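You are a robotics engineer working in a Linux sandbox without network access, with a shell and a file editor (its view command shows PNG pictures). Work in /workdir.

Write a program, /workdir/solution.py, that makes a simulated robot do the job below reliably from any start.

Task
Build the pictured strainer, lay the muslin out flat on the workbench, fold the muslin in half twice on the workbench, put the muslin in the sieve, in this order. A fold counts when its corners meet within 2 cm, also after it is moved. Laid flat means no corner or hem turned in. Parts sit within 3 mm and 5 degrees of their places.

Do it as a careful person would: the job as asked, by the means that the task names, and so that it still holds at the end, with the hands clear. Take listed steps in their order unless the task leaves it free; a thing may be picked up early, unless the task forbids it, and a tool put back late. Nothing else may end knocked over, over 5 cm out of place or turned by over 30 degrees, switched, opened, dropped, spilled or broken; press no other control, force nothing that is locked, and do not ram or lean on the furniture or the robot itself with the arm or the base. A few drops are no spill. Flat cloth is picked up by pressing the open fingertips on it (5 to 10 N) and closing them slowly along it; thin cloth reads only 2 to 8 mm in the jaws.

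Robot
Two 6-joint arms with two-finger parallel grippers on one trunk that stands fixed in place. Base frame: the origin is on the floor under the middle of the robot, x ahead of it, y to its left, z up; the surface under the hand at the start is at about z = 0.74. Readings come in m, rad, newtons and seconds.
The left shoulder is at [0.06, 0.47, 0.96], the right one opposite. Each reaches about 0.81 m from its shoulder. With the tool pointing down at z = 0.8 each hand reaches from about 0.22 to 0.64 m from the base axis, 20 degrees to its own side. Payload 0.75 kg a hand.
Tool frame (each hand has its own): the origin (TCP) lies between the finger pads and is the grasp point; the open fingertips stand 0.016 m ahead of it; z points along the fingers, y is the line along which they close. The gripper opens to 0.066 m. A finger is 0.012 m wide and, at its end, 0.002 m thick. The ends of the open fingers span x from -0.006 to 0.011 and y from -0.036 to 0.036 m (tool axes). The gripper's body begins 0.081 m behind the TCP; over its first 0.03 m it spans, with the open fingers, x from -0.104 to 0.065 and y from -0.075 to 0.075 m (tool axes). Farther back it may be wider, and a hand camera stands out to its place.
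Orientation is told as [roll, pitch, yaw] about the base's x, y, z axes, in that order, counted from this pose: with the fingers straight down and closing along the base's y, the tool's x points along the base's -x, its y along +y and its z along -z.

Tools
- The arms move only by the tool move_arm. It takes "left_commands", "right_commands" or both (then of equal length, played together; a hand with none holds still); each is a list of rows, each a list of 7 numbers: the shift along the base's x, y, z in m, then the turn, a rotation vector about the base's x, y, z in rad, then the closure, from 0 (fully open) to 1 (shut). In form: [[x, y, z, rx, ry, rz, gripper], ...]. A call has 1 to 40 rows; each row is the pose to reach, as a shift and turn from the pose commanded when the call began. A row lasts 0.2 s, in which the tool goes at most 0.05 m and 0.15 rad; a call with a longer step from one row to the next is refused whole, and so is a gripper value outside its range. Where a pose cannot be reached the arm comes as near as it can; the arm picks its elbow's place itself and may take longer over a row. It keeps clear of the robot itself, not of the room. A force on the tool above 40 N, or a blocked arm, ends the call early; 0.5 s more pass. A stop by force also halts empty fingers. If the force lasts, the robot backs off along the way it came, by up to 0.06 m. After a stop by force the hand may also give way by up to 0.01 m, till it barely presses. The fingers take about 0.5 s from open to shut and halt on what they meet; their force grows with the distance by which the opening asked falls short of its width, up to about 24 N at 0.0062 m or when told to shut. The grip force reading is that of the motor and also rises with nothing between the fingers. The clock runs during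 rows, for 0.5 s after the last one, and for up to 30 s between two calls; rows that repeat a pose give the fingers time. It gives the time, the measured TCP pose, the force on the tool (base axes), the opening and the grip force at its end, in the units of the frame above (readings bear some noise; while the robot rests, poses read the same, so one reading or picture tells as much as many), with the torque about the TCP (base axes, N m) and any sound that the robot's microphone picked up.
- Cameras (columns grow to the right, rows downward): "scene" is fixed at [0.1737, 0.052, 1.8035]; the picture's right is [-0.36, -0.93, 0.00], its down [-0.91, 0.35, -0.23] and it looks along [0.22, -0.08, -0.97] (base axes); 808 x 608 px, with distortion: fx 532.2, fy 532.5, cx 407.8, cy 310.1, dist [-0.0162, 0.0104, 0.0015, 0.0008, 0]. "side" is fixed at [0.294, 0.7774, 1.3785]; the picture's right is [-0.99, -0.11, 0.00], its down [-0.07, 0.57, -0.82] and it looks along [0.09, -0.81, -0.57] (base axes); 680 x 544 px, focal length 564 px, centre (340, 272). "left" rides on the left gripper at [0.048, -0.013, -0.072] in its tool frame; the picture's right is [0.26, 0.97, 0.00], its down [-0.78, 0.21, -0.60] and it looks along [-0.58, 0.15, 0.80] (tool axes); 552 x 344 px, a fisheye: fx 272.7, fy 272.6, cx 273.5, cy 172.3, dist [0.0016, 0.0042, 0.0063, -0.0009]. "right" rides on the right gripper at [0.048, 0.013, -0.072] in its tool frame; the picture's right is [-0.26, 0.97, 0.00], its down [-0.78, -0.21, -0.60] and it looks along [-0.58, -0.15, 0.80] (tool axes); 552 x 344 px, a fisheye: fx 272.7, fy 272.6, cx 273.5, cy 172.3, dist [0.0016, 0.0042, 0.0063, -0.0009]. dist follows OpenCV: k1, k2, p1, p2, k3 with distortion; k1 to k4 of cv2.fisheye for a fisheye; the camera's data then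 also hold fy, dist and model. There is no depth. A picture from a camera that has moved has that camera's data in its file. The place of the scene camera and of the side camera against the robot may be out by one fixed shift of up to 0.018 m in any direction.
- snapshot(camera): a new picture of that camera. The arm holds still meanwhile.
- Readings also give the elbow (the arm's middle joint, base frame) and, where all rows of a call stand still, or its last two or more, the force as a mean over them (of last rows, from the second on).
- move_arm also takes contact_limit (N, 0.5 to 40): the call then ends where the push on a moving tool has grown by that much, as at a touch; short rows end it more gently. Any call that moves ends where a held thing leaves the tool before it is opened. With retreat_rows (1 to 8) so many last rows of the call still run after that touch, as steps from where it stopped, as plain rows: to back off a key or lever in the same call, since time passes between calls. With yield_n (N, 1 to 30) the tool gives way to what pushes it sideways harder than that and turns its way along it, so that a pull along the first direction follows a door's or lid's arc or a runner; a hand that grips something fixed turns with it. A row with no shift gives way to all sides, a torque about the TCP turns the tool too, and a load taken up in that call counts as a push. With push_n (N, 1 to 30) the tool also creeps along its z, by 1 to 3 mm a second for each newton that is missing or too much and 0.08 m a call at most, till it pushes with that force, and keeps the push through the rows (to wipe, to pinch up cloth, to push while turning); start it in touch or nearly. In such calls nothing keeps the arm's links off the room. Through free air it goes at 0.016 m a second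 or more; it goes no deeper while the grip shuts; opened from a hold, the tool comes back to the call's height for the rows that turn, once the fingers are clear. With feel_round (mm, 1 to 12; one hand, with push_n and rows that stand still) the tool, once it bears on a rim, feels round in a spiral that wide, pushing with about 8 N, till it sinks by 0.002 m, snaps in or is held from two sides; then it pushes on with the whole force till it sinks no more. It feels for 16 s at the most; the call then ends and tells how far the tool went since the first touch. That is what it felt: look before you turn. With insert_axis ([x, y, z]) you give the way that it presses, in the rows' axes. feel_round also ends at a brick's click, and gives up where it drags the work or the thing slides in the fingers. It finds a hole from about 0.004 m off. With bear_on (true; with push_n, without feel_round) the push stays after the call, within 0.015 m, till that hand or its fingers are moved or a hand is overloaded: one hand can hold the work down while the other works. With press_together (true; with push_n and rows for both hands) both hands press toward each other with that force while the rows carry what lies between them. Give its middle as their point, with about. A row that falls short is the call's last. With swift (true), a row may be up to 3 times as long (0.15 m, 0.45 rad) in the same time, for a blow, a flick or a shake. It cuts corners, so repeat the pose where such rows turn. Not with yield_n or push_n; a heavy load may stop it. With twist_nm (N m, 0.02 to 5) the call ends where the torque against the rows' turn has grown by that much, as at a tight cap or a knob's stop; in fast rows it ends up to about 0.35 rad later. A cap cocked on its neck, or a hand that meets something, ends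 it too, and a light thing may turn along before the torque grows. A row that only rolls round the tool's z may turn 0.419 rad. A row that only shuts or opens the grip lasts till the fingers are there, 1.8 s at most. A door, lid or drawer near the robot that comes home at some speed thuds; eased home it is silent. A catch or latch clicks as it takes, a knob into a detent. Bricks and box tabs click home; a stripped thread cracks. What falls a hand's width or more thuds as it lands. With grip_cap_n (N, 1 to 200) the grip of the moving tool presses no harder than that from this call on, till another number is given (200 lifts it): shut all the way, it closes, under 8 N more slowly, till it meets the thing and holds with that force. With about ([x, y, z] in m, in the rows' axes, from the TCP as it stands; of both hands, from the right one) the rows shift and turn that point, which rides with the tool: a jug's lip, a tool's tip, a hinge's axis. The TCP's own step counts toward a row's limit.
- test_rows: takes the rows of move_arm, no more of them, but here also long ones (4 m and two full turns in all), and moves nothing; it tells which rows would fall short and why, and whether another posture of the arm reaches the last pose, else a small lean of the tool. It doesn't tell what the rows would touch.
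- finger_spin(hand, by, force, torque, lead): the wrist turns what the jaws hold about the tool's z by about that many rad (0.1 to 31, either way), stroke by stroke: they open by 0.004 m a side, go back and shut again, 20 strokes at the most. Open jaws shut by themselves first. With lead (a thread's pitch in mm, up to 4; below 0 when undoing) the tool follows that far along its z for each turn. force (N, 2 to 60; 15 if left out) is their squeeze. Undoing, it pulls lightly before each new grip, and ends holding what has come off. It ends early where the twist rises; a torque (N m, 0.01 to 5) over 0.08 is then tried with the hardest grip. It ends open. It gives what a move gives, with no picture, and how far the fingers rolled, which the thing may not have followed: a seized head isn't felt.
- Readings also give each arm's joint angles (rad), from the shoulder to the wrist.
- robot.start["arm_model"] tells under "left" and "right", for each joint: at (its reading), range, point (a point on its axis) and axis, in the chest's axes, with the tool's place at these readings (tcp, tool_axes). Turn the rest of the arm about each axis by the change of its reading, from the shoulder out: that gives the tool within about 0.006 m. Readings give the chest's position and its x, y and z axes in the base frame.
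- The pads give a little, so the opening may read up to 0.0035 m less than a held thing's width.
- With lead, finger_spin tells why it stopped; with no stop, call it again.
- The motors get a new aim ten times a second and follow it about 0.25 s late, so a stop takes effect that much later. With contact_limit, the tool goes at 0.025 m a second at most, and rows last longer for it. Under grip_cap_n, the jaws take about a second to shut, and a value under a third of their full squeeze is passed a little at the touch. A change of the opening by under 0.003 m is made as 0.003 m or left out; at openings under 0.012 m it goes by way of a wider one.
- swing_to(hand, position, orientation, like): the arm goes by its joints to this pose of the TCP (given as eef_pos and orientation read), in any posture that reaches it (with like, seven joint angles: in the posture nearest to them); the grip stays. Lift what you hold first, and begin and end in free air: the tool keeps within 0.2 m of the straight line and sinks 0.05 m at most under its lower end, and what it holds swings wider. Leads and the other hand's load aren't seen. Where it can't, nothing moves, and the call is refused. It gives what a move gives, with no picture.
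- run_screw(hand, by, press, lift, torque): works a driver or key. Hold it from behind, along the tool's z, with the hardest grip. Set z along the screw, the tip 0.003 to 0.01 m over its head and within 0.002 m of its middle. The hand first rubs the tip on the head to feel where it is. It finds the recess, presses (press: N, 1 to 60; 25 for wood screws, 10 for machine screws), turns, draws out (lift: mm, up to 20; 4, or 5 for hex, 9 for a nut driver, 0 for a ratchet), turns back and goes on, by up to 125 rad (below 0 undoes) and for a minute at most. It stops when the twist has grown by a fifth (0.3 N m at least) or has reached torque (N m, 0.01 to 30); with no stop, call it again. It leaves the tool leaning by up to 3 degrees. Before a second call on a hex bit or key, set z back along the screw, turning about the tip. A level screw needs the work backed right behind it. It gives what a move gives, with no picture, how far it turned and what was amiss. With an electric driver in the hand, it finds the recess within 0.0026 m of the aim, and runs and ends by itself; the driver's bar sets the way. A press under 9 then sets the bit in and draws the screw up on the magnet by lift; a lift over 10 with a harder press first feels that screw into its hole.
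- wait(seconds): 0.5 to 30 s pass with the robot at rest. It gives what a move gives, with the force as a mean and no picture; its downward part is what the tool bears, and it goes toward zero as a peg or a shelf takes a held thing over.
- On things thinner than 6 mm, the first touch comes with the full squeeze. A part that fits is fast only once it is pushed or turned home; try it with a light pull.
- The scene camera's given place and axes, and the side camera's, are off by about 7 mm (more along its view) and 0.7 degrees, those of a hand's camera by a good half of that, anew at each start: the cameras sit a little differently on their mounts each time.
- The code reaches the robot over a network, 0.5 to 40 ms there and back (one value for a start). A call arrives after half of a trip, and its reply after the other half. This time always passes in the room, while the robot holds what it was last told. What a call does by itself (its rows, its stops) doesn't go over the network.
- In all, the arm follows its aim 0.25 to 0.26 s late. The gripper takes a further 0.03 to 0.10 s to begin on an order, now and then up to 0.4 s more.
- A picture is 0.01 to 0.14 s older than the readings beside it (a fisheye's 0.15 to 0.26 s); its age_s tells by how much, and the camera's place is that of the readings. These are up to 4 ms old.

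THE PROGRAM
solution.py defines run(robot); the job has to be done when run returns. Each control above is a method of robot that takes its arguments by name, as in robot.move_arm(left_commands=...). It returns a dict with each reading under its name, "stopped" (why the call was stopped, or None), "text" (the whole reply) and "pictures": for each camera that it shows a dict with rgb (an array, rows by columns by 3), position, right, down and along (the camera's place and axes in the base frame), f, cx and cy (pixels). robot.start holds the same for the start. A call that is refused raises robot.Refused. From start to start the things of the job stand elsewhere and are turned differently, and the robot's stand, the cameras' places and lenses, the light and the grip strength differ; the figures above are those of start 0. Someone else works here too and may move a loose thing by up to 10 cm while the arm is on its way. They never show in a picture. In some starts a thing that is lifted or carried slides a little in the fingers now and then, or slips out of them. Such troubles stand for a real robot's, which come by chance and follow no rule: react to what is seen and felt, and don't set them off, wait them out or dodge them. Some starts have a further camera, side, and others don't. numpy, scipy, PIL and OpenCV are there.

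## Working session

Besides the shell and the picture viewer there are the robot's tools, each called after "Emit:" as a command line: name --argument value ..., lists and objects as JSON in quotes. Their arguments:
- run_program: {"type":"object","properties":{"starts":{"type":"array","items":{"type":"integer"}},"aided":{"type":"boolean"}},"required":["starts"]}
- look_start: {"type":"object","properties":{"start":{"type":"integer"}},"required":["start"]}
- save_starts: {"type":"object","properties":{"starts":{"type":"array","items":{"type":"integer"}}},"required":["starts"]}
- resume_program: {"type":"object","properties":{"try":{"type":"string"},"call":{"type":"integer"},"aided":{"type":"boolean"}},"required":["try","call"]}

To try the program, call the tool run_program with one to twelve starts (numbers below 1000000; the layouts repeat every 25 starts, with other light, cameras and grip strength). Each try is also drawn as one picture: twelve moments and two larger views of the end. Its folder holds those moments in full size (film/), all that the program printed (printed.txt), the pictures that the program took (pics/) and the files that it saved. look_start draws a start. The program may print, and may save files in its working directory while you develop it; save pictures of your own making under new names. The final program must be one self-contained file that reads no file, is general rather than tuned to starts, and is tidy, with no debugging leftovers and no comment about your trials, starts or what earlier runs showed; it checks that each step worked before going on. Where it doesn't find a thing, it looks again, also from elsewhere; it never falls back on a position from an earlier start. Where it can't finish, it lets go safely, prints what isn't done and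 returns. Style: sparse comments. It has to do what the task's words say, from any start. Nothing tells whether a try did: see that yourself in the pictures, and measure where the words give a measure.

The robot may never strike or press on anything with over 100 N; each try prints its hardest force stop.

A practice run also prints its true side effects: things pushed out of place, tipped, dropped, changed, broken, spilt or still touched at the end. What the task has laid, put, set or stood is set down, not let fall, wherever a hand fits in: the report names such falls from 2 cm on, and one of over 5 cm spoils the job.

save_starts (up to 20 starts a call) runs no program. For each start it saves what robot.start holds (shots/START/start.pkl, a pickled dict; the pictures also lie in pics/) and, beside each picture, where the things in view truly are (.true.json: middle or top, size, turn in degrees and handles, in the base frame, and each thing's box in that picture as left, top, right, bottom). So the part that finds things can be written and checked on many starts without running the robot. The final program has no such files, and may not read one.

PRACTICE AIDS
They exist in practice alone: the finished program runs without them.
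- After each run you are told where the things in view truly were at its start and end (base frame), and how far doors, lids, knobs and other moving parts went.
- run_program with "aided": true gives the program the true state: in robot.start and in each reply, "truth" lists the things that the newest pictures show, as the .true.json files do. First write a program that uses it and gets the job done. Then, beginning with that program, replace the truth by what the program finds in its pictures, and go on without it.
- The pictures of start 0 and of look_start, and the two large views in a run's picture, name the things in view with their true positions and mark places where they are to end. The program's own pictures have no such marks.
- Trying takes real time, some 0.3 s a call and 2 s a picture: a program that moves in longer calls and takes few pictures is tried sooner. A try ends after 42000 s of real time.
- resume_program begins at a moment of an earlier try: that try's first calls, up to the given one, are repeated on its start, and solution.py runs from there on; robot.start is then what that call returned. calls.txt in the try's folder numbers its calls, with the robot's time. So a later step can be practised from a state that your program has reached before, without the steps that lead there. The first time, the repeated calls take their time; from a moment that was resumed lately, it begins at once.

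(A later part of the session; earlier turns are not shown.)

```bash
cd /workdir && cat src/job.py src/build.py src/dev.py
```

```text
class Job:
    def __init__(self, robot):
        self.rig = Rig(robot)
        self.left, self.right = self.rig.arms
        self.stand = self.board = None

    def rest(self, arm):
        return frame(rotz(arm.side * 0.2) @ DOWN, [0.22, arm.side * 0.55, 1.1])

    def park(self, *arms):
        arms = [arm for arm in arms or self.rig.arms if apart(arm.pose, self.rest(arm))[0] > 0.03 or not arm.synced]
        paths = {arm: [shifted(arm.pose, max(1.0 - arm.p[2], 0) * UP), self.rest(arm)] for arm in arms if arm.synced or arm.p[2] < 0.97}
        if paths:
            self.rig.move(paths, step=0.048)
        for arm in arms:
            if not arm.synced:
                self.rig.swing(arm, self.rest(arm))

    def calibrate(self):
        for _ in range(3):
            self.park()
            self.rig.scene_pose = None
            scene = self.rig.look()
            stand, seen = find_stand(scene)
            if seen < 0.45:
                continue
            survey = Survey(self.rig, scene, stand)
            for arm in self.rig.arms:
                good = survey.calibrate(arm)
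                self.park(arm)
                if not good:
                    break
            else:
                self.stand, self.board = survey.part(0, survey.x), survey.part(1, survey.x)
                self.survey = survey
                return
        raise Failure('the drip stand was not found')

    def relocate(self):
        """Parks the hands and follows the stand and the board if they have been moved."""
        self.park()
        view = self.rig.look()
        near = locate(view, STAND_EDGES, flat(self.stand), BOARD, 0.009, 0.06)
        stand, seen = near if near[1] > 0.55 else max(near, find_stand(view), key=lambda fit: fit[1])
        if seen > 0.4 and norm(apply(stand, STAND_EDGES.points) - apply(self.stand, STAND_EDGES.points)).max() > 0.003:
            self.stand = stand
        board, sure = locate(view, BOARD_EDGES, flat(self.board), BOARD, 0.009, 0.06)
        if sure < 0.5:
            board, sure = locate(view, BOARD_EDGES, flat(self.stand @ BOARD_FROM_STAND), BOARD, 0.03, 0.15)
        trace_build('relocate', seen, sure, (stand - self.stand)[:2, 3] * 1000, (board - self.board)[:2, 3] * 1000)
        if sure > 0.5 and apart(board, self.board)[0] > 0.003:
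            self.board = board


RACK = [(-0.126, w) for w in (-0.15, -0.09, -0.03, 0.03)]
SEAT = BOARD + 0.111
DEPTH = SOCKET_TOP - SOCKET_FLOOR
CORNERS = ((1, -1), (1, 1), (-1, -1), (-1, 1))
GRIP = 0.049
LEVEL = [0.01, 0.01, 0.0015, 0.006, 0.006, 0.05]
RING = Outline.join([circle(DEPTH * UP, 0.0111, RISE, 48), circle(DEPTH * UP, 0.0168, STEP, 48)])


def leaning(p, yaw, lean):
    return frame(spin(2, yaw) @ spin(1, -lean) @ DOWN, p)


def strain_at(arm, T, rise):
    """How awkward it is for an arm to work at a pose and above it: stretched out, or with its wrist nearly straight."""
    cost = 0.0
    for P in (T, shifted(T, rise * UP)):
        q = arm.ik(P)
        if not arm.reaches(P, 0.03) or q[4] < 0.33:
            return np.inf
        cost = max(cost, 0.7 * (0.95 - q[2]), 0.5 * (0.6 - q[4]))
    return cost


def plumb(T, p):
    """T stood upright at p by the least turn."""
    axis = np.cross(T[:3, 2], UP)
    return frame(rot(unit(axis) * np.arcsin(min(norm(axis), 1))) @ T[:3, :3], p)


def sieve_hull(T):
    return apply(T, np.vstack([square(SIEVE, z, STEP).points for z in (0, SIEVE_TALL)]))


class Builder:
    def __init__(self, job):
        self.job, self.rig = job, job.rig
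        self.planted, self.racked = [], list(RACK)

    def slot(self, place):
        return apply(self.job.board, [*place, 0])

    def socket(self, corner):
        return apply(self.job.stand, [corner[0] * SOCKET, corner[1] * SOCKET, SOCKET_FLOOR])

    def behind_legs(self, view, hidden):
        for corner in self.planted:
            cover(view, leg_hull(frame(np.eye(3), self.socket(corner))), hidden)
        return hidden

    def see_held_leg(self, view, arm, held):
        """The leg's pose in the hand, where it may have slid or pivoted about the closing line."""
        across = unit(np.cross([0, 1, 0], held[:3, 2]))
        leg = arm.pose @ frame(np.column_stack([across, np.cross(held[:3, 2], across), held[:3, 2]]), held[:3, 3])
        fits = []
        for shift, slide, pivot in ((0.002, 0.007, 0.04), (0.007, 0.025, 0.3)):
            fits.append(fit_leg(view, leg, inv(held)[2, 3], (shift, 0.002), slide, (0.04, pivot)))
            if fits[0][1] > 0.8:
                break
        leg, seen = fits[0] if fits[-1][1] < fits[0][1] + 0.1 else fits[-1]
        return inv(arm.pose) @ leg, seen

    def see_socket(self, view, corner, hidden, span):
        """Where the hand's camera has a socket's floor, or None."""
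        middle = [corner[0] * SOCKET, corner[1] * SOCKET, SOCKET_FLOOR]
        pivot = frame(np.eye(3), middle)
        grid = [(span, 0.0015), (span, 0.0015), FIXED, FIXED, FIXED, (4 * span, 0.012)]
        both = Outline.join([STAND_EDGES.moved(inv(pivot)), RING])
        rough, share = settle_on(view, both, self.job.stand @ pivot, [0.01, 0.01, 0.0005, 0.003, 0.003, 0.05], grid, self.behind_legs(view, hidden))
        floor, seen = settle_on(view, RING, rough, [0.002] * 2 + [1e-5] * 4, [(0.0015, 0.0005)] * 2 + [FIXED] * 4, hidden, (3, 2))
        trace_build('  socket', view.number, round(share, 2), round(seen, 2), (rough[:3, 3] - self.socket(corner)) * 1000, (floor - rough)[:2, 3] * 1000)
        if share + seen < 0.8:
            return None
        self.job.stand = level(flat(rough @ inv(pivot)), BOARD)
        return (floor if seen > 0.4 else rough)[:3, 3]

    def things(self, but=None):
        """Points on the legs that stand about."""
        feet = [self.socket(c) for c in self.planted] + [self.slot(p) for p in self.racked if p != but]
        return np.reshape([p + z * UP for p in feet for z in (0.04, 0.06, 0.08, 0.1, 0.115)], (-1, 3))

    def best_yaw(self, arm, foot, lean, things):
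        """Cost and yaw of the best way to have a leaning hand round a leg that stands at a place."""
        ways = [(np.inf, 0.0)]
        for aside in np.arange(-1.0, 1.01, 0.2):
            T = leaning(foot + GRIP * UP, arm.bearing(foot) + aside, lean)
            cost = strain_at(arm, T, 0.09)
            if np.isfinite(cost):
                room = min(clearance(shifted(T, z * UP), things) for z in (0, 0.02))
                ways.append((cost + 0.2 * abs(aside) + 30 * max(0.02 - room, 0), arm.bearing(foot) + aside))
        return min(ways)

    def plan_leg(self, corner):
        """Arm, place in the rack, lean and yaw for taking a leg to a socket."""
        ways = []
        for arm in self.rig.arms:
            for lean in np.arange(0.1, 0.8, 0.06):
                cost = self.best_yaw(arm, self.socket(corner), lean, self.things())[0] + 0.5 * lean + 2 * max(lean - 0.45, 0)
                for place in self.racked * bool(np.isfinite(cost)):
                    more, yaw = self.best_yaw(arm, self.slot(place), lean, self.things(place))
                    ways.append((cost + 0.5 * more, arm, place, lean, yaw))
        best = min(ways, key=lambda way: way[0], default=[np.inf])
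        if not np.isfinite(best[0]):
            raise Failure('no leg is in reach for one of the sockets')
        trace_build('corner', corner, best[1].name, round(best[3], 2), self.rig.clock, best[0])
        return best[1:]

    def clear_off(self, arm, width=0.046):
        self.rig.jaws({arm: width})
        self.rig.go(arm, shifted(arm.pose, max(BOARD + LEG + 0.03 - arm.p[2], 0.01) * UP))

    def take_leg(self, arm, foot, yaw, lean):
        """Grips a standing leg and lifts it; gives its pose in the hand."""
        rig, leg = self.rig, frame(rotz(yaw), foot)
        above = leaning(foot + (LEG + 0.03) * UP, yaw, lean)
        rig.go(arm, shifted(arm.pose, max(above[2, 3] - arm.p[2], 0) * UP), above, step=0.048, grip=0.35)
        for span in (0.012, 0.004):
            leg, seen = fit_leg(rig.look(arm), leg, 0.0, (span, span), 0.004, (0.0, 0.0), 0.012)
            trace_build('  leg seen', round(seen, 2), (leg[:3, 3] - foot) * 1000)
            if seen < 0.45:
                return None
            grasp = leaning(at(apply(leg, GRIP * UP), foot[2] + GRIP), yaw, lean)
            if apart(arm.pose, grasp)[0] > 0.002:
                rig.go(arm, shifted(grasp, max(arm.p[2] - grasp[2, 3], 0) * UP), grasp, step=0.025)
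        rig.jaws({arm: 0}, 3)
        if not 0.014 < arm.width < 0.022:
            return None
        held = inv(arm.pose) @ leg
        held[1, 3] = 0
        rig.go(arm, shifted(arm.pose, 0.025 * UP), step=0.012)
        return held

    def survey_socket(self, arm, held, corner, lean):
        """Holds the leg over or beside its socket, where the hand's camera sees the ring; gives the socket's floor."""
        rig, floor = self.rig, self.socket(corner)
        cost, yaw = self.best_yaw(arm, floor, lean, self.things())
        if not np.isfinite(cost):
            return None
        view = rig.look(arm)
        hidden = cover(view, leg_hull(arm.pose @ held), fingers(view))
        over = plumb(level([0, 0, yaw - yaw_and_tilt(arm.pose)[0]]) @ arm.pose @ held, floor + 0.052 * UP) @ inv(held)

        def merit(T):
            pixels = view.project(apply(arm.pose @ inv(T), RING.points + floor))
            return np.mean(view.inside(pixels, 8) & (sample(hidden, pixels[None])[0] == 0)) - 4 * apart(T, over)[0]

        spots = [shifted(over, rotz(yaw) @ [a, b, 0]) for a in np.arange(-0.03, 0.021, 0.01) for b in np.arange(-0.03, 0.031, 0.01)]
        spot = max((T for T in spots if arm.reaches(T, 0.02)), key=merit, default=over)
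        rig.go(arm, shifted(arm.pose, max(BOARD + 0.065 - (arm.pose @ held)[2, 3], 0) * UP), shifted(spot, max(arm.p[2] - spot[2, 3], 0.008) * UP), spot)
        view = rig.look(arm)
        return self.see_socket(view, corner, cover(view, leg_hull(arm.pose @ held), fingers(view)), 0.012)

    def align_leg(self, arm, held, floor, corner):
        """Brings the held leg plumb over a socket; gives its pose in the hand and the pose it is to have."""
        leg = plumb(arm.pose @ held, floor)
        self.rig.go(arm, *(shifted(leg, z * UP) @ inv(held) for z in (0.052, DEPTH + 0.016)), step=0.02)
        for k in range(7):
            view = self.rig.look(arm)
            held, seen = self.see_held_leg(view, arm, held)
            if arm.width < 0.014 or seen < 0.4:
                return None
            now = arm.pose @ held
            leg, off = plumb(now, floor), now[:3, 3] - floor
            trace_build('  hover', view.number, round(seen, 2), 'off', off * 1000, 'held', held[:3, 3] * 1000, 'tilt', np.degrees(now[:2, 2]), dev_leg(self, view, corner))
            if k == 6 or (norm(off[:2]) < 0.0006 + 0.0001 * k and DEPTH + 0.002 < off[2] < DEPTH + 0.013 and norm(now[:2, 2]) < 0.02):
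                return held, leg
            self.rig.ease_down(arm, shifted(leg, (DEPTH + 0.007) * UP) @ inv(held))

    def plant_leg(self, arm, held, corner, lean):
        rig = self.rig
        for aside in (0.0, 0.0, 0.001, -0.001, 0.0, 0.002, -0.002, 0.0):
            floor = self.survey_socket(arm, held, corner, lean)
            if floor is None and arm.width > 0.014:
                self.job.relocate()
            aligned = floor is not None and self.align_leg(arm, held, floor, corner)
            if arm.width < 0.014:
                return False
            if not aligned:
                continue
            held, leg = aligned
            leg = shifted(leg, aside * at(toward(arm.bearing(arm.p)), 0.0))
            rig.go(arm, shifted(leg, (DEPTH - 0.011) * UP) @ inv(held), step=0.004, gain=0)
            off = (arm.pose @ held)[:3, 3] - leg[:3, 3]
            trace_build('  probe', off * 1000)
            if off[2] < DEPTH - 0.007:
                break
            rig.go(arm, shifted(leg, (DEPTH + 0.016) * UP) @ inv(held), step=0.01)
        else:
            raise Failure('a leg does not go into its socket')
        rig.go(arm, shifted(leg, -0.001 * UP) @ inv(held), step=0.005, gain=0)
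        trace_build('  down', ((arm.pose @ held)[:3, 3] - leg[:3, 3]) * 1000)
        rig.jaws({arm: 0.026}, 2)
        self.clear_off(arm)
        view = rig.look(arm)
        T, seen = fit_leg(view, leg, 0.0, (0.004, 0.004), 0.025, (0.06, 0.06), DEPTH)
        trace_build('  planted', round(seen, 2), (T[:3, 3] - leg[:3, 3]) * 1000, np.degrees(T[:2, 2]), dev_leg(self, view, corner))
        return seen > 0.35

    def legs(self):
        missed = []
        while len(self.planted) < 4:
            corner = CORNERS[len(self.planted)]
            arm, place, lean, yaw = self.plan_leg(corner)
            self.job.park(self.rig.other(arm))
            held = self.take_leg(arm, self.slot(place), yaw, lean)
            if held is not None or missed.count(place) > 1:
                self.racked.remove(place)
            if held is not None and self.plant_leg(arm, held, corner, lean):
                self.planted.append(corner)
            else:
                missed.append(place)
                self.clear_off(arm)
                self.job.relocate()

    def see_sieve(self, view, T, grid, sigma, hidden):
        return settle_on(view, sieve_outline(apply(inv(T), view.eye)), T, sigma, grid, hidden, (6, 4, 3, 2))

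    def sieve_grips(self, sieve):
        """Ways to carry the sieve by a wall: cost, arm, its pose in the sieve, and the sieve's quarter turns on the legs."""
        seat = shifted(self.job.stand, (SEAT - BOARD) * UP)
        legs = np.array([self.socket(c)[:2] for c in self.planted])
        for arm in self.rig.arms:
            for wall in range(4):
                for yaw in (0, np.pi):
                    local = quarter(wall) @ frame(rotz(yaw), [0, SIEVE - SIEVE_WALL / 2, SIEVE_TALL - 0.003])
                    for k in range(4):
                        ends = [sieve @ local, seat @ quarter(k) @ local]
                        twist = [abs(wrap(heading(T[:, 0]) - arm.bearing(T[:3, 3]))) for T in ends]
                        if max(twist) < 1.4 and norm(legs - ends[0][:2, 3]).min() > 0.11:
                            for lean in np.arange(0, 0.8, 0.06):
                                hand = leaning(np.zeros(3), 0, lean)
                                cost = 0.5 * strain_at(arm, ends[0] @ hand, 0.15) + strain_at(arm, ends[1] @ hand, 0.05)
                                yield cost + 0.6 * lean + 0.1 * sum(twist) + 0.3 * apart(*ends)[1], arm, local @ hand, k

    def watch(self, arms, sieve, span):
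        """Poses of the sieve and the stand from the scene camera and some hands' cameras together."""
        views = [self.rig.look(arm) for arm in arms] + [self.rig.look()]
        masks = [fingers(view) for view in views]
        grid = [(span, 0.002)] * 3 + [(4 * span, 0.015)] * 2 + [FIXED]
        sieve, _ = self.see_sieve(views[0], sieve, grid, [0.005] * 3 + [0.03] * 3, masks[0])
        stand, sights = self.job.stand, []
        for k, (view, mask) in enumerate(zip(views, masks)):
            def eye(x, k=k, view=view):
                return inv(view.pose @ nudge(x[9 + 6 * k:15 + 6 * k]))

            sights += [(view, sieve_outline(apply(inv(sieve), view.eye)), mask, lambda x, eye=eye: eye(x) @ sieve @ nudge(x)),
                       (view, STAND_EDGES, self.behind_legs(view, cover(view, sieve_hull(sieve), mask.copy())),
                        lambda x, eye=eye: eye(x) @ stand @ level(x[6:9]))]
        sigma = [0.005] * 3 + [0.03] * 3 + [0.003, 0.003, 0.02] + ([0.001] * 3 + [0.003] * 3) * len(arms) + [0.0005] * 6
        x, _, found = refine(sights, np.zeros(len(sigma)), sigma, (6, 4, 3, 2))
        self.job.stand = stand @ level(x[6:9])
        self.counts = [len(f[0]) for f in found]
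        self.view = views[-1]
        return sieve @ nudge(x)

    def misplaced(self, sieve):
        """How far each of the sieve's holes is from its place on the legs."""
        seat = shifted(self.job.stand, (SEAT - BOARD) * UP)
        seat = seat @ quarter(round(heading((inv(seat) @ sieve)[:, 0]) / (np.pi / 2)))
        holes = at(np.array(CORNERS) * SOCKET, 0.0)
        E = inv(seat) @ sieve
        trace_build('  watch', self.view.number, self.counts, 'off', (sieve - seat)[:3, 3] * 1000, np.degrees(rotvec(E[:3, :3])), dev_sieve(self, self.view))
        return seat, apply(sieve, holes) - apply(seat, holes)

    def take_sieve(self):
        """Grips the sieve by a wall; gives the arm, its pose in the sieve, and the sieve's quarter turns on the legs."""
        rig = self.rig
        sieve, seen = find_sieve(rig.look())
        cost, arm, local, turns = min(self.sieve_grips(sieve), key=lambda way: way[0], default=[np.inf] * 4)
        if not np.isfinite(cost):
            return None
        trace_build('sieve', seen, arm.name, cost, local[:3, 3], turns, rig.clock)
        rig.go(arm, shifted(sieve @ local, 0.17 * UP), shifted(sieve @ local, 0.1 * UP), step=0.048, grip=0.45)
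        for span, least in ((0.012, 0.5), (0.002, 0.38)):
            view = rig.look(arm)
            new, seen = self.see_sieve(view, sieve, [(span, 0.001), (span, 0.001), FIXED, FIXED, FIXED, (3 * span, 0.006)], LEVEL, fingers(view))
            trace_build('  seen', seen, (new - sieve)[:3, 3] * 1000, np.degrees(rotvec(new[:3, :3] @ sieve[:3, :3].T)))
            sieve = new
            if seen < least:
                break
            if apart(arm.pose, sieve @ local)[0] > 0.0015:
                rig.go(arm, shifted(sieve @ local, max(arm.p[2] - (sieve @ local)[2, 3], 0) * UP), sieve @ local, step=0.025)
        else:
            rig.jaws({arm: 0}, 3)
            trace_build('  width', arm.width)
            if 0.004 < arm.width < 0.013:
                return arm, inv(sieve) @ arm.pose, turns
        self.clear_off(arm, 0.036)
        return None

    def mount_sieve(self, arm, local, turns):
        """Lowers the held sieve on the legs while the other hand's camera watches; tells whether it sits."""
        rig, stand, watcher = self.rig, self.job.stand, self.rig.other(arm)
        rig.go(arm, shifted(arm.pose, 0.03 * UP), shifted(arm.pose, 0.16 * UP), step=0.02)
        post = peer(watcher, apply(stand, [-0.26, 0.2 * watcher.side, 0.26]), apply(stand, [0, 0, 0.07]))
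        rig.move({arm: [shifted(stand, (SEAT - BOARD + 0.048) * UP) @ quarter(turns) @ local], watcher: [post]})
        for attempt in range(6):
            for i in range(6):
                if arm.width < 0.004:
                    self.clear_off(arm)
                    return False
                sieve = self.watch((watcher, arm), arm.pose @ inv(local), 0.008 if attempt + i == 0 else 0.004)
                seat, off = self.misplaced(sieve)
                local = inv(sieve) @ arm.pose
                if norm(off[:, :2]).max() < 0.0015 + 0.0002 * i and np.ptp(off[:, 2]) < 0.004 and off[:, 2].max() < 0.038:
                    break
                rig.ease_down(arm, shifted(seat, 0.031 * UP) @ local)
            rig.go(arm, shifted(seat, 0.006 * UP) @ local, step=0.005, gain=0)
            sieve = self.watch((watcher, arm), arm.pose @ inv(local), 0.008)
            seat, off = self.misplaced(sieve)
            if off[:, 2].max() < 0.014:
                break
            rig.go(arm, shifted(seat, 0.04 * UP) @ local, step=0.01)
        else:
            raise Failure('the sieve does not go on the legs')
        rig.go(arm, shifted(seat, -0.001 * UP) @ inv(sieve) @ arm.pose, step=0.005, gain=0)
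        rig.jaws({arm: 0.036}, 2)
        rig.go(arm, shifted(arm.pose, 0.08 * UP))
        return norm(self.misplaced(self.watch((watcher, arm), seat, 0.006))[1]).max() < 0.005

    def sieve(self):
        for _ in range(5):
            self.job.relocate()
            hold = self.take_sieve()
            if hold and self.mount_sieve(*hold):
                self.job.park()
                trace_build('  end', dev_sieve(self, self.rig.look()), [dev_leg(self, None, c)[1:] for c in CORNERS])
                return
        raise Failure('the sieve is not on the legs')


import pickle, os
np.set_printoptions(linewidth=200, suppress=True, precision=4)
LOG=[]
KNOWN={}
def print(*a):
    with open('log.txt','a') as f: f.write(' '.join(str(x) for x in a)+'\n')
def note_truth(T):
    legs=[t for t in T if t['name']=='bamboo leg']
    if legs: KNOWN['legs']=legs
    KNOWN.update({t['name']:t for t in T[::-1]})
_look=Rig.look
def look(self,arm=None,tag=''):
    name=arm.name if arm else 'scene'
    r=self.robot.snapshot(camera=name);T=r.get('truth') or []
    if not KNOWN: note_truth(self.robot.start.get('truth') or [])
    note_truth(T)
    view=View(r['pictures'][name])
    if arm: view.pose=arm.pose@arm.mount
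    elif self.scene_pose is not None: view.pose=self.scene_pose
    import sys
    tag=tag or sys._getframe(1).f_code.co_name
    LOG.append(1);view.number=len(LOG);view.truth=T
    state={a.name:dict(pose=a.pose,q=a.q,errors=a.errors,mount=a.mount,width=a.width) for a in self.arms}
    pickle.dump((name,tag,dict(r['pictures'][name],pose=view.pose,state=state,calls=CALLS[0]),T),open('snap%03d.pkl'%len(LOG),'wb'))
    return view
Rig.look=look
def side(rig,tag=''):
    try: r=rig.robot.snapshot(camera='side')
    except rig.robot.Refused: return
    LOG.append(1);pickle.dump(('side',tag,r['pictures']['side'],r.get('truth') or []),open('snap%03d.pkl'%len(LOG),'wb'))
CALLS=[0]
_take=Rig.take
def take(self,reply):
    self.clock=reply['clock']
    import re,sys
    where=[]
    fr=sys._getframe(1)
    while fr: where.append(fr.f_code.co_name);fr=fr.f_back
    where='<'.join(w for w in where if w not in('send','play','move','go','travel','run','<module>'))[:28]
    if reply['stopped']: print('   STOP',round(reply['clock'],1),where,reply['stopped'][8:52])
    for m in re.findall(r'(\w+) hand out of reach[^(]*\(([^)]*)',reply['text']): print('   SHORT',round(reply['clock'],1),where,m[0],m[1][:30])
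    return _take(self,reply)
Rig.take=take
def save_state(job,name='state.pkl'):
    pickle.dump(dict(arms={a.name:(a.errors,a.mount,a.nominal) for a in job.rig.arms},scene=job.rig.scene_pose,stand=job.stand,board=job.board,known=KNOWN),open(name,'wb'))
def load_state(job,name):
    d=pickle.load(open(name,'rb'))
    for a in job.rig.arms: a.errors,a.mount,a.nominal=d['arms'][a.name]
    job.rig.scene_pose,job.stand,job.board=d['scene'],d['stand'],d['board'];KNOWN.update(d['known'])
def true_stand():
    s=KNOWN['drip stand'];return level([*s['centre'][:2],np.radians(s['yaw']+90)],BOARD)
def dev_leg(b,view,corner):
    if 'legs' not in KNOWN: return ''
    S=true_stand();want=np.array([corner[0]*.0875,corner[1]*.0875,SOCKET_FLOOR+LEG/2])
    d,t=min(((apply(inv(S),t['centre'])-want,t['tilt']) for t in KNOWN['legs']),key=lambda x:norm(x[0]))
    return 'TRUE',(d*1000).round(1),t
def dev_sieve(b,view):
    t=[t for t in view.truth if t['name']=='sieve' and 'centre' in t]
    if not t: return ''
    t=t[0];S=true_stand()
    return 'TRUE',(apply(inv(S),t['centre'])*1000).round(1),t['tilt'],wrap(t['yaw']-KNOWN['drip stand']['yaw'],90),t['foot_top_z']

def start_no():
    import re
    return int(re.search(r'start(\d+)',os.getcwd())[1])
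def quick(job):
    name=f'/workdir/states/{start_no()}.pkl'
    if os.path.exists(name): load_state(job,name);job.park()
    else: job.calibrate();save_state(job)
def mus():
    m=KNOWN['muslin'];return np.array(m['own_corners']),m.get('lies_open')
def true_corners(f):
    G=f.job.stand@inv(true_stand());c=apply(G,mus()[0]);c[:,2]=mus()[0][:,2];return c
def try_build(job):
    job.calibrate();save_state(job)
    b=Builder(job)
    try: b.legs();b.sieve()
    except Failure as e:
        print('FAIL',e);job.rig.jaws({a:0.06 for a in job.rig.arms});job.park()
    save_state(job,'built.pkl')
    print('end',job.rig.clock)
def mm(x): return np.round(np.asarray(x)*1000).astype(int)

def ordered(f):
    c=true_corners(f);loc=f.local(c[:,:2]);return c[[int(np.argmax(loc@d)) for d in ([-1,1],[-1,-1],[1,-1],[1,1])]]
def dev_pinch(f,grasps):
    c=true_corners(f)
    print('  pinch',*[f'{a.name[0]} w{a.width*1000:.1f} tip{np.sort(mm(norm(c-a.tip)))[:2]} e{np.degrees(heading(e)-heading(f.ahead)):.0f}' for a,(T,e) in grasps.items()],'#',len(LOG))
def dev_hang(f,drag):
    f.see('hang');side(f.rig,'hang');c=true_corners(f)
    print('  hang',round(f.rig.clock),'drag',mm(drag),'z',mm(np.sort(c[:,2])-BENCH),*[f'{a.name[0]} w{a.width*1000:.1f} h{mm(a.tip[2]-BENCH)}' for a in f.rig.arms if a.grip==1])
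def dev_state(f,patch):
    quad,tips,lack,ok=f.flatness(patch);c=ordered(f)
    if patch.area<.5*SIDE**2: return print('state',round(f.rig.clock),'open',mus()[1],'#',len(LOG))
    print('state',round(f.rig.clock),'open',mus()[1],'area',round(patch.area/SIDE**2,2),'sides',mm(norm(quad-np.roll(quad,-1,0))),'lack',mm(lack),'true',mm([(x[:2]-p)@t.inward for x,p,t in zip(c,quad,tips)]),'z',mm(c[:,2]-BENCH),ok,'#',len(LOG))
def dev_half(f,hem,seen,across,way):
    side(f.rig,'half');c=true_corners(f);B=np.array([across,way]).T;low=c[np.argsort(c[:,2])[:2]];low=low[np.argsort(low[:,:2]@across)]
    print('  half n',f.hem_count,'seen',mm((seen-f.home)@B).ravel(),'true',mm((low[:,:2]-f.home)@B).ravel(),'#',len(LOG))
def dev_tips(f,tag):
    p=f.see(tag);c=true_corners(f);loc=f.local(c[:,:2])-f.local(f.home)
    print(tag.upper(),round(f.rig.clock),*[mm([*x,z-BENCH]) for x,z in sorted(zip(loc,c[:,2]),key=lambda t:t[0][0])],'gaps',np.sort(mm(norm(c[:,None]-c)[np.triu_indices(4,1)])),'#',len(LOG))
    return p
def trace_build(*a):
    with open('build.txt','a') as f: f.write(' '.join(str(x) for x in a)+'\n')
```

```bash
cd /workdir && cat src/cloth.py src/fold.py src/exp14.py
```

```text
SIDE = 0.272


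def cross(a, b):
    return a[..., 0] * b[..., 1] - a[..., 1] * b[..., 0]


def creamy(view):
    """How much each pixel looks like the muslin rather than the bench, the wood or the robot."""
    a, b, light = tints(view).transpose(2, 0, 1)
    return ramp(a, 0.04, 0.18) * ramp(a - 0.5 * b, 0.44, 0.36) * ramp(light - 3 * b, -1.1, -0.7)


def largest(mask):
    labels, n = ndimage.label(cv2.morphologyEx(mask.astype(np.uint8), cv2.MORPH_OPEN, np.ones((3, 3), np.uint8)))
    return ndimage.binary_fill_holes(labels == 1 + np.argmax(np.bincount(labels.ravel())[1:])) if n else None


class Corner:
    """A point of a silhouette, the direction into the cloth, and the angle that the outline turns by there."""

    def __init__(self, p, inward, turn=np.pi / 2):
        self.p, self.inward, self.turn = p, inward, turn


class Patch:
    """The muslin's silhouette, as an anticlockwise line of points a millimetre apart; free marks those beside bare bench."""

    def __init__(self, plan, mask, bare):
        self.area = mask.sum() * plan.step ** 2
        self.middle = plan.world(np.argwhere(mask).mean(0)[::-1])
        rim = max(cv2.findContours(mask.astype(np.uint8), cv2.RETR_EXTERNAL, cv2.CHAIN_APPROX_NONE)[0], key=len)[:, 0]
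        rim = ndimage.gaussian_filter1d(plan.world(rim), 1.5, axis=0, mode='wrap')
        rim = rim if cross(rim, np.roll(rim, -1, 0)).sum() > 0 else rim[::-1]
        rim = np.vstack([rim, rim[:1]])
        run = np.r_[0, np.cumsum(norm(np.diff(rim, axis=0)))]
        self.rim = np.stack([np.interp(np.arange(0, run[-1], 0.001), run, rim[:, k]) for k in (0, 1)], -1)
        self.along = unit(np.roll(self.rim, -4, 0) - np.roll(self.rim, 4, 0))
        outside = self.rim + 0.005 * self.along[:, ::-1] * [1, -1]
        self.free = sample(bare.astype(np.float32), plan.cell(outside)[None], cv2.BORDER_CONSTANT)[0] > 0.5

    def corners(self, n=15, least=0.5):
        back, ahead = np.roll(self.rim, n, 0) - self.rim, np.roll(self.rim, -n, 0) - self.rim
        turn = np.arctan2(cross(-back, ahead), np.sum(-back * ahead, -1))
        peaks = np.flatnonzero((turn == ndimage.maximum_filter1d(turn, 2 * n - 5, mode='wrap')) & (turn > least))
        return [Corner(self.rim[i], unit(unit(back[i]) + unit(ahead[i])), turn[i]) for i in peaks]

    def edge(self, a, b, reach, trim=0.15):
        """The points of the outline that run along the middle of a line."""
        way = unit(b - a)
        share = (self.rim - a) @ way / norm(b - a)
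        return self.rim[self.free & (np.abs(share - 0.5) < 0.5 - trim) & (np.abs(cross(way, self.rim - a)) < reach) & (self.along @ way > 0.8)]

    def quad(self, first):
        """Where the four sides would meet if they ran on straight, anticlockwise from the corner that lies furthest one way."""
        box = cv2.boxPoints(cv2.minAreaRect(np.float32(self.rim * 1000))).astype(float) / 1000
        box = box if cross(box[1] - box[0], box[2] - box[1]) > 0 else box[::-1]
        box, lines = np.roll(box, -np.argmax(box @ first), 0), []
        for a, b in zip(box, np.roll(box, -1, 0)):
            points = self.edge(a, b, 0.05)
            fit = cv2.fitLine(np.float32((points if len(points) > 30 else np.array([a, b])) * 1000), cv2.DIST_L1, 0, 0.01, 0.01).ravel()
            lines.append((fit[2:].astype(float) / 1000, fit[:2].astype(float)))
        return np.array([p + d * cross(q - p, e) / cross(d, e) for (p, d), (q, e) in zip(lines, lines[-1:] + lines[:-1])])

    def tip(self, p, inward):
        """The outermost point of the outline along a line through p."""
        return Corner(self.rim[np.argmin((self.rim - p) @ inward + 0.7 * np.abs(cross(inward, self.rim - p)))], inward)

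    def tips(self, quad):
        return [self.tip(p, unit(unit(quad[k - 1] - p) + unit(quad[k - 3] - p))) for k, p in enumerate(quad)]


class Grip:
    """Where a hand took the cloth, its closing line into the cloth, and the yaw that has it square to the held edge."""

    def __init__(self, p, e, square):
        self.p, self.e, self.square = p, e, square


class Folder:
    NEAR, FAR, EDGE, END = -0.232, 0.17, -0.12, -0.55

    def __init__(self, job):
        self.job, self.rig = job, job.rig
        self.left, self.right = job.rig.arms
        self.bench = job.board @ inv(BOARD_FROM_STAND)
        self.ahead, self.leftward = self.bench[:2, 0], self.bench[:2, 1]
        self.plan = Plan(self.bench[:2, 3] + [-0.34, -0.66], self.bench[:2, 3] + [0.28, -0.02], 0.001)
        u, w = self.local(self.plan.grid()).transpose(2, 0, 1)
        self.zone = (u > self.NEAR) & (u < self.FAR) & (w < self.EDGE) & (w > self.END)
        self.hands = Hands(self.rig, self.obstacles())
        self.home = self.choose_home()
        self.grips = {}

    def world(self, uw):
        return apply(self.bench, at(uw, 0.0))[..., :2]

    def local(self, xy):
        return apply(inv(self.bench), at(xy, 0.0))[..., :2]

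    def obstacles(self):
        tall = SEAT - BOARD + SIEVE_TALL
        strainer = [square(SIEVE, z, STEP, n=16).points for z in (tall, tall - 0.024, tall - 0.048, 0.02)]
        strainer += [[[a * 0.1, b * 0.1, z] for a in (-1, 1) for b in (-1, 1) for z in np.arange(0.03, 0.11, 0.015)]]
        around = [np.linspace([self.NEAR, self.END, 0.045], [self.FAR, self.END, 0.045], 30), np.linspace([-0.18, -0.06, 0.012], [-0.18, 0.18, 0.012], 16)]
        around += [np.linspace([self.FAR + 0.02 + 0.3 * z, self.END, z], [self.FAR + 0.02 + 0.3 * z, 0.1, z], 40) for z in (0.05, 0.12, 0.19, 0.26)]
        return np.vstack([apply(self.job.stand, np.vstack(strainer)), apply(self.bench, np.vstack(around))])

    def choose_home(self):
        """Where the muslin's near left corner is to lie, so that both hands get to their places."""
        u, w = np.meshgrid(np.arange(self.NEAR + 0.016, -0.16, 0.004), np.arange(self.END + SIDE + 0.04, self.EDGE - 0.02, 0.004))
        A = self.world(np.stack([u, w], -1).reshape(-1, 2))
        needs = ((self.left, 0, 0.68), (self.left, SIDE * self.ahead, 0.775), (self.left, -0.5 * SIDE * self.leftward, 0.765),
                 (self.right, SIDE * self.ahead, 0.69))
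        spare = np.min([reach - norm(A + d - arm.shoulder[:2]) for arm, d, reach in needs], 0)
        return A[np.argmax(np.minimum(spare, 0) - 0.1 * norm(A - self.world([-0.195, -0.18])) - np.maximum(0.25 - A[:, 0], 0))]

    def patch(self, view, plan, zone, height):
        mask = largest((plan.draw(view, BENCH + height, creamy(view)) > 0.5) & zone)
        bare = plan.draw(view, BENCH + height, ramp(tints(view)[..., 0], 0.13, 0.07))
        return None if mask is None else Patch(plan, mask, bare)

    def see(self, tag=''):
        return self.patch(self.rig.look(None, tag), self.plan, self.zone, 0.003)

    def see_corner(self, arm, corner):
        """The corner as the hand's camera shows it from close above."""
        view, plan = self.rig.look(arm, 'above'), Plan(corner.p - 0.06, corner.p + 0.06, 0.0005)
        patch = self.patch(view, plan, plan.draw(view, BENCH + 0.002, 1 - fingers(view)) > 0, 0.002)
        if patch is None:
            return corner
        seen = patch.tip(corner.p, corner.inward)
        i = np.argmin(norm(patch.rim - seen.p))
        good = norm(seen.p - corner.p) < (0.012 if corner.turn == np.pi / 2 else 0.006) and patch.free[np.arange(i - 5, i + 6) % len(patch.free)].mean() > 0.7
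        return seen if good else corner

    def wish(self, arm, xy, height, yaw=None, **options):
        """Fingertips over a place, leaning a little away from the other hand."""
        yaw = arm.bearing(xy) if yaw is None else yaw
        facing = self.facing(arm, xy)
        return Wish(at(xy, BENCH + height), yaw, 0.25 * np.cos(yaw - facing) * toward(yaw), **options)

    def facing(self, arm, xy):
        return heading(toward(arm.bearing(xy)) - 0.5 * arm.side * self.leftward)

    def visit(self, poses, height=0.07, **options):
        """Takes empty hands to poses, over the top of whatever is in the way."""
        routes = {}
        for arm, T in poses.items():
            a, b = arm.tip, tip_of(T)
            path = self.local(a + np.linspace(0, 1, 20)[:, None] * (b - a))
            z = BENCH + (0.22 if np.any((path[:, 1] > -0.15) & (path[:, 0] > -0.2)) and norm(b - a) > 0.06 else height)
            routes[arm] = [at(a, max(a[2], z)), at(b, max(b[2], z))], T
        return self.hands.travel(routes, 0.048, **options)

    def withdraw(self, *arms):
        spots = {self.left: self.world([-0.25, 0.11]), self.right: self.world([-0.15, -0.58])}
        poses = self.hands.stances({arm: self.wish(arm, spots[arm], 0.25) for arm in arms or self.rig.arms})
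        self.visit(poses, 0.1, grip=0.2)
        for arm, T in poses.items():
            if not arm.synced:
                self.rig.swing(arm, T)

    def aim(self, T, corner, depth):
        """T shifted to where the inner finger is to press near a corner, and the closing line into the cloth."""
        e = T[:2, 1] * np.sign(T[:2, 1] @ corner.inward + 1e-9)
        return shifted(T, at(corner.p + depth * unit(corner.inward + e) - tip_of(T)[:2], 0.0)), at(e, 0.0)

    def grasps(self, corners, closing, depth):
        wishes = {}
        for arm, c in corners.items():
            turn = np.clip(wrap(heading(closing) - heading(c.inward)), -0.7, 0.7)
            p, facing = c.p + depth * toward(heading(c.inward) + turn / 2), self.facing(arm, c.p)
            yaw = facing + wrap(heading(c.inward) + turn - np.pi / 2 - facing, np.pi)
            wishes[arm] = self.wish(arm, p, 0, yaw, level=True, turns=(-1.05 - turn, 1.05 - turn), flip=True)
        return {arm: self.aim(T, corners[arm], depth) for arm, T in self.hands.stances(wishes, True).items()}

    def can_pinch(self, corners, closing):
        try:
            return bool(self.grasps(corners, closing, 0.026))
        except Failure:
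            return False

    def pinch(self, corners, closing, depth, layers):
        """Presses one finger on each corner and the other on the bench beside it, and shuts them."""
        rig, gap, follow = self.rig, depth + 0.009, self.follow
        grasps = self.grasps(corners, closing, depth)
        self.visit({arm: shifted(T, 0.03 * UP - 0.02 * at(T[:2, 2], 0.0) - gap / 2 * e) for arm, (T, e) in grasps.items()}, grip=0.2)
        for arm, corner in corners.items():
            T, e = self.aim(grasps[arm][0], self.see_corner(arm, corner), depth)
            yaw = arm.bearing(T[:3, 3]) + wrap(yaw_and_tilt(T)[0] - arm.bearing(T[:3, 3]))
            self.grips[arm] = Grip(tip_of(T)[:2], e, yaw + wrap(heading(closing) - heading(e)))
            R = rot(-(0.0005 + 0.0013 * layers) / gap * np.cross(UP, e)) @ T[:3, :3]
            grasps[arm] = frame(R, tip_of(T) - TIP * R[:, 2]), e
        rig.move({arm: [shifted(T, z * UP - gap / 2 * e) for z in (0.02, 0.004)] for arm, (T, e) in grasps.items()}, 0.02, grip=1 - gap / GAPE)
        push = np.r_[0, 0.5, np.ones(9), 0.3][:, None] * -6.0 * UP
        shut = np.r_[0, 0, 0, np.linspace(0, 1, 7)[1:], 1, 1, 1]
        rig.play({arm: [shifted(T, (follow * s - 1) * gap / 2 * e) for s in shut] for arm, (T, e) in grasps.items()},
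                 {arm: 1 - (1 - shut) * gap / GAPE for arm in grasps}, {arm: push for arm in grasps}, dogged=True)
        rig.move({arm: [shifted(T, 0.012 * UP)] for arm, (T, e) in grasps.items()}, 0.012, dogged=True, gain=0)
        for arm in grasps: rig.look(arm, 'pinched')
        dev_pinch(self, grasps)

    def holds(self, arm):
        return arm.grip == 1 and arm.width > 0.001

    def take(self, corners, closing, depth=0.024, layers=1):
        for more in (0.0, 0.006, 0.016):
            try:
                self.pinch(corners, closing, depth + more, layers)
            except Failure:
                return False
            corners = {arm: c for arm, c in corners.items() if not self.holds(arm)}
            if not corners:
                return True
            self.release(*corners)
        return False

    def release(self, *arms):
        """Opens the hands away from the cloth, so that its tips fall outward."""
        track = [(0.004, 0), (0.008, 0), (0.008, 0), (0.012, 0.01), (0.015, 0.04)]
        outward = {arm: at(unit(arm.pose[:2, 1]), 0.0) * -np.sign(arm.pose[:2, 1] @ self.grips[arm].e[:2]) for arm in arms}
        self.rig.play({arm: [shifted(arm.pose, d * outward[arm] + z * UP) for d, z in track] for arm in arms},
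                      {arm: [1 - 0.024 / GAPE] * len(track) for arm in arms}, gain=0, dogged=True)

    def lead(self, tracks, step=0.035, ends=None, **options):
        """Leads hands that hold cloth through places over the bench; tells whether they still hold it."""
        ends = ends or self.hands.stances({arm: self.wish(arm, way[-1][:2], way[-1][2], self.grips[arm].square, level=way[-1][2] < 0.03)
                                           for arm, way in tracks.items()})
        self.hands.travel({arm: ([p + BENCH * UP for p in way[:-1]], ends[arm]) for arm, way in tracks.items()}, step, **options)
        return all(map(self.holds, tracks))

    def draw(self, starts, way, track, step=0.03, **options):
        """Leads hands along a track of distances from their starts along a way, and heights."""
        return self.lead({arm: [at(p + d * way, h) for d, h in track] for arm, p in starts.items()}, step, **options)

    def hoist(self, places, height):
        """Lifts the held cloth to hang over some places, and lets it come to rest."""
        return self.lead({arm: [at(arm.tip, 0.03), at(0.6 * arm.tip[:2] + 0.4 * p, 0.7 * height), at(p, height)] for arm, p in places.items()}, rest=4)

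    def put_down(self):
        """Lays whatever still hangs from the hands on the bench, and lets go."""
        arms = [arm for arm in self.rig.arms if arm.grip == 1]
        spots = {self.left: self.home + 0.02 * (self.ahead - self.leftward), self.right: self.home + 0.02 * self.ahead - 0.22 * self.leftward}
        if any(arm.tip[2] > BENCH + 0.03 for arm in arms):
            self.lead({arm: [at(spots[arm], 0.015)] for arm in arms})
        if arms:
            self.release(*arms)
        self.withdraw()

    def fetch(self, corner):
        """Drags a corner to where the left hand gets at it."""
        arm = self.right
        if self.take({arm: corner}, corner.inward):
            self.lead({arm: [at(arm.tip, 0.025), at(self.home + 0.03 * (self.ahead - self.leftward), 0.015)]})

    def lay(self):
        """Hangs the cloth from both hands and draws it out over the bench toward the robot."""
        ends = {self.left: self.home + 0.02 * self.ahead - 0.012 * self.leftward, self.right: self.home + 0.02 * self.ahead - (SIDE - 0.014) * self.leftward}
        length = SIDE - 0.018
        drag = max([0.0] + [d for d in np.arange(0, 0.07, 0.005) if norm(ends[self.left] + (length + d) * self.ahead - self.left.shoulder[:2]) < 0.8
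                            and self.local(ends[self.left])[0] + length + d < self.FAR - 0.03])
        if self.hoist({arm: p + (length + drag) * self.ahead for arm, p in ends.items()}, length + 0.03):
            dev_hang(self, drag)
            self.draw(ends, self.ahead, [(length + drag, length + 0.008), (length + 0.5 * drag - 0.01, length - 0.006), (length - 0.02, length - 0.02),
                                         (0.3 * length, 0.33 * length), (0.02, 0.024), (0, 0.012)])

    def flatness(self, patch):
        """The quad round the cloth, its tips, how far each tip is turned in, and whether it all lies flat."""
        quad = patch.quad(self.leftward - self.ahead)
        tips = patch.tips(quad)
        lack = np.array([(c.p - p) @ c.inward for c, p in zip(tips, quad)])
        sides = norm(quad - np.roll(quad, 1, 0))
        return quad, tips, lack, patch.area > 0.93 * SIDE ** 2 and sides.min() > SIDE - 0.02 and lack.max() < 0.014

    def spread(self, patch):
        left, right = self.rig.arms
        if patch.area > 0.6 * SIDE ** 2:
            first, second = self.flatness(patch)[1][:2]
        else:
            corners = patch.corners()
            first = max(corners, key=lambda c: c.p @ (0.5 * self.leftward - 0.85 * self.ahead) + 0.012 * c.turn)
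            second = max(corners, key=lambda c: -c.p @ self.leftward + 0.004 * c.turn)
        if not self.can_pinch({left: first}, self.ahead):
            return self.fetch(first)
        if self.can_pinch({left: first, right: second}, self.ahead):
            held = self.take({left: first, right: second}, self.ahead)
        else:
            held = self.take({left: first}, self.ahead) and self.lead({left: [at(self.home + 0.01 * self.ahead, 0.015)]})
            if held:
                second = max(self.see('second').corners(), key=lambda c: -c.p @ self.leftward + 0.004 * c.turn)
                held = self.take({right: second}, self.ahead)
        if held:
            self.lay()

    def flatten(self, tries=8):
        for _ in range(tries):
            patch = self.see('state')
            dev_state(self, patch)
            if self.flatness(patch)[3]:
                break
            self.spread(patch)
            self.put_down()
        return self.see('flat')

    def hem(self, a, b, way):
        """Where the two ends of the lower layer's hem have come to lie, given where they should."""
        patch = self.see('half')
        a, b = (a, b) if cross(b - a, way) > 0 else (b, a)
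        rows, misses, mid = [], [], (a + b) / 2
        for p, q in ((a, b), (b, b + 0.1 * way), (a + 0.1 * way, a)):
            points, normal = patch.edge(p, q, 0.045), unit(q - p)[::-1] * [-1, 1]
            rows += [[*normal, cross(x - mid, normal)] for x in points]
            misses += list((points - p) @ normal)
        self.hem_count = len(rows)
        if len(rows) < 20:
            return lambda p: p
        x, _ = solve(lambda x: np.array(rows) @ x - misses, np.zeros(3), [0.02, 0.02, 0.04], np.full(len(rows), 2e4), 0.02, 2)
        x, _ = solve(lambda x: np.array(rows) @ x - misses, x, [0.02, 0.02, 0.04], np.full(len(rows), 2e4), 0.005)
        return lambda p: p + x[:2] + x[2] * (p - mid)[..., ::-1] * [-1, 1]

    def fold(self, patch, k, across, way, layers):
        """Lifts the edge from the near left corner to corner k, lays the lower half of the cloth down and the upper half back on it."""
        left, right = self.rig.arms
        quad, tips = self.flatness(patch)[:2]
        edge = unit(quad[k] - quad[0])
        inward = edge[::-1] * [-1, 1] * np.sign(cross(across, way))
        length = (norm(quad[-k] - quad[0]) + norm(quad[2] - quad[k])) / 2
        if not self.take({left: tips[0], right: tips[k]}, inward, 0.024, layers):
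            return False
        inset = {arm: (self.grips[arm].p - quad[0]) @ np.array([edge, inward]).T for arm in (left, right)}
        ends = {arm: self.home + a * across + b * way for arm, (a, b) in inset.items()}
        places = {arm: self.home + a * across for arm, (a, b) in inset.items()}
        drop, half = length - np.mean([b for a, b in inset.values()]), length / 2
        for arm in ends:
            self.grips[arm].square += wrap(heading(way) - heading(inward))
        grasped = {arm: yaw_and_tilt(arm.pose) for arm in ends}
        if not self.hoist({arm: p - 0.012 * way for arm, p in places.items()}, drop + 0.025):
            return False
        dev_hang(self, 0)
        if not self.draw(places, way, [(-0.012, drop + 0.004), (0.002, drop - 0.006), (0.025, drop - 0.022), (half + 0.006, drop - half)], 0.025):
            return False
        hem = np.array([self.home, self.home + norm(quad[k] - quad[0]) * across])
        moved = self.hem(*hem, way)
        dev_half(self, hem, moved(hem), across, way)
        ends = {arm: moved(p) for arm, p in ends.items()}
        poses = self.hands.stances({arm: Wish(at(p, BENCH + 0.008 + 0.003 * layers), *grasped[arm], level=True) for arm, p in ends.items()})
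        return self.draw(ends, way, [(0.55 * half, 0.62 * half), (0.018, 0.026), (0, 0.01)], 0.025, ends=poses)

    def sieve_ways(self, arm, grip, length):
        """Ways to lay hanging cloth in the sieve: cost, direction, and the hand's poses at the start and at the end."""
        middle, mesh = self.job.stand[:2, 3], SEAT + MESH - BENCH
        for k in range(4):
            way = toward(heading(self.job.stand[:, 0]) + k * np.pi / 2)
            yaw = arm.bearing(middle) + wrap(grip.square + heading(-way) - heading(grip.e) - arm.bearing(middle))
            try:
                start = self.hands.stances({arm: self.wish(arm, middle - 0.075 * way, mesh + length + 0.01, yaw)}, True)
                cost = self.hands.cost
                end = self.hands.stances({arm: self.wish(arm, middle + (length - 0.068) * way, mesh + 0.012, yaw, level=True, turns=(-0.5, 0.5))}, True)
                yield cost + self.hands.cost + 0.3 * abs(yaw - grip.square), way, start, end
            except Failure:
                pass

    def carry(self, patch):
        """Takes the packet by the middle of its last fold and lays it in the sieve."""
        quad = self.flatness(patch)[0]
        inward = unit(quad[3] - quad[2])[::-1] * [-1, 1]
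        spine = patch.tip((quad[2] + quad[3]) / 2, inward)
        middle, mesh, length = self.job.stand[:2, 3], SEAT + MESH - BENCH, SIDE / 2 - 0.02
        arms = [arm for arm in (self.right, self.left) if norm(middle - arm.shoulder[:2]) < 0.74 and self.can_pinch({arm: spine}, inward)]
        if not arms or not self.take({arms[0]: spine}, inward, 0.028, 4):
            return False
        arm = arms[0]
        self.grips[arm].e = at(inward, 0.0)
        _, way, start, end = min(self.sieve_ways(arm, self.grips[arm], length), key=lambda o: o[0])
        top, first = mesh + length + 0.06, middle - 0.075 * way
        print('carry', arm.name, way.round(1))
        if not self.lead({arm: [at(arm.tip[:2] + 0.05 * inward, 0.08), at(arm.tip[:2] + 0.07 * inward, top), at(first, top), at(first, top)]}, ends=start, rest=4):
            return False
        dev_hang(self, 0)
        self.draw({arm: first}, way, [(0.012, mesh + length - 0.006), (0.6 * length, mesh + 0.45 * length), (length + 0.007, mesh + 0.012)], 0.025, ends=end)
        self.grips[arm].e = at(-way, 0.0)
        self.release(arm)
        return True

def run(robot):
    job=Job(robot);rig=job.rig
    job.calibrate();save_state(job)
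    b=Builder(job)
    try: b.legs();b.sieve()
    except Failure as e:
        print('FAIL',e);return
    save_state(job,'built.pkl');print('built',round(rig.clock))
    cloth(job)
def cloth(job):
    f=Folder(job);f.follow=float(start_no()%2);rig=job.rig
    print('home',mm(f.local(f.home)),'follow',f.follow)
    try:
        f.withdraw()
        patch=f.flatten(3)
        dev_state(f,patch)
        if patch.area<.8*SIDE**2: return
        ok=f.fold(patch,3,f.ahead,-f.leftward,1);f.put_down();patch=dev_tips(f,'fold1')
        if not ok: return
        ok=f.fold(patch,1,-f.leftward,f.ahead,2);f.put_down();patch=dev_tips(f,'fold2')
        if not ok: return
        ok=f.carry(patch);job.park();dev_tips(f,'end')
    except Failure as e:
        import traceback;print('FAIL',e,f.hands.why,[x.name for x in traceback.extract_tb(e.__traceback__)])
```

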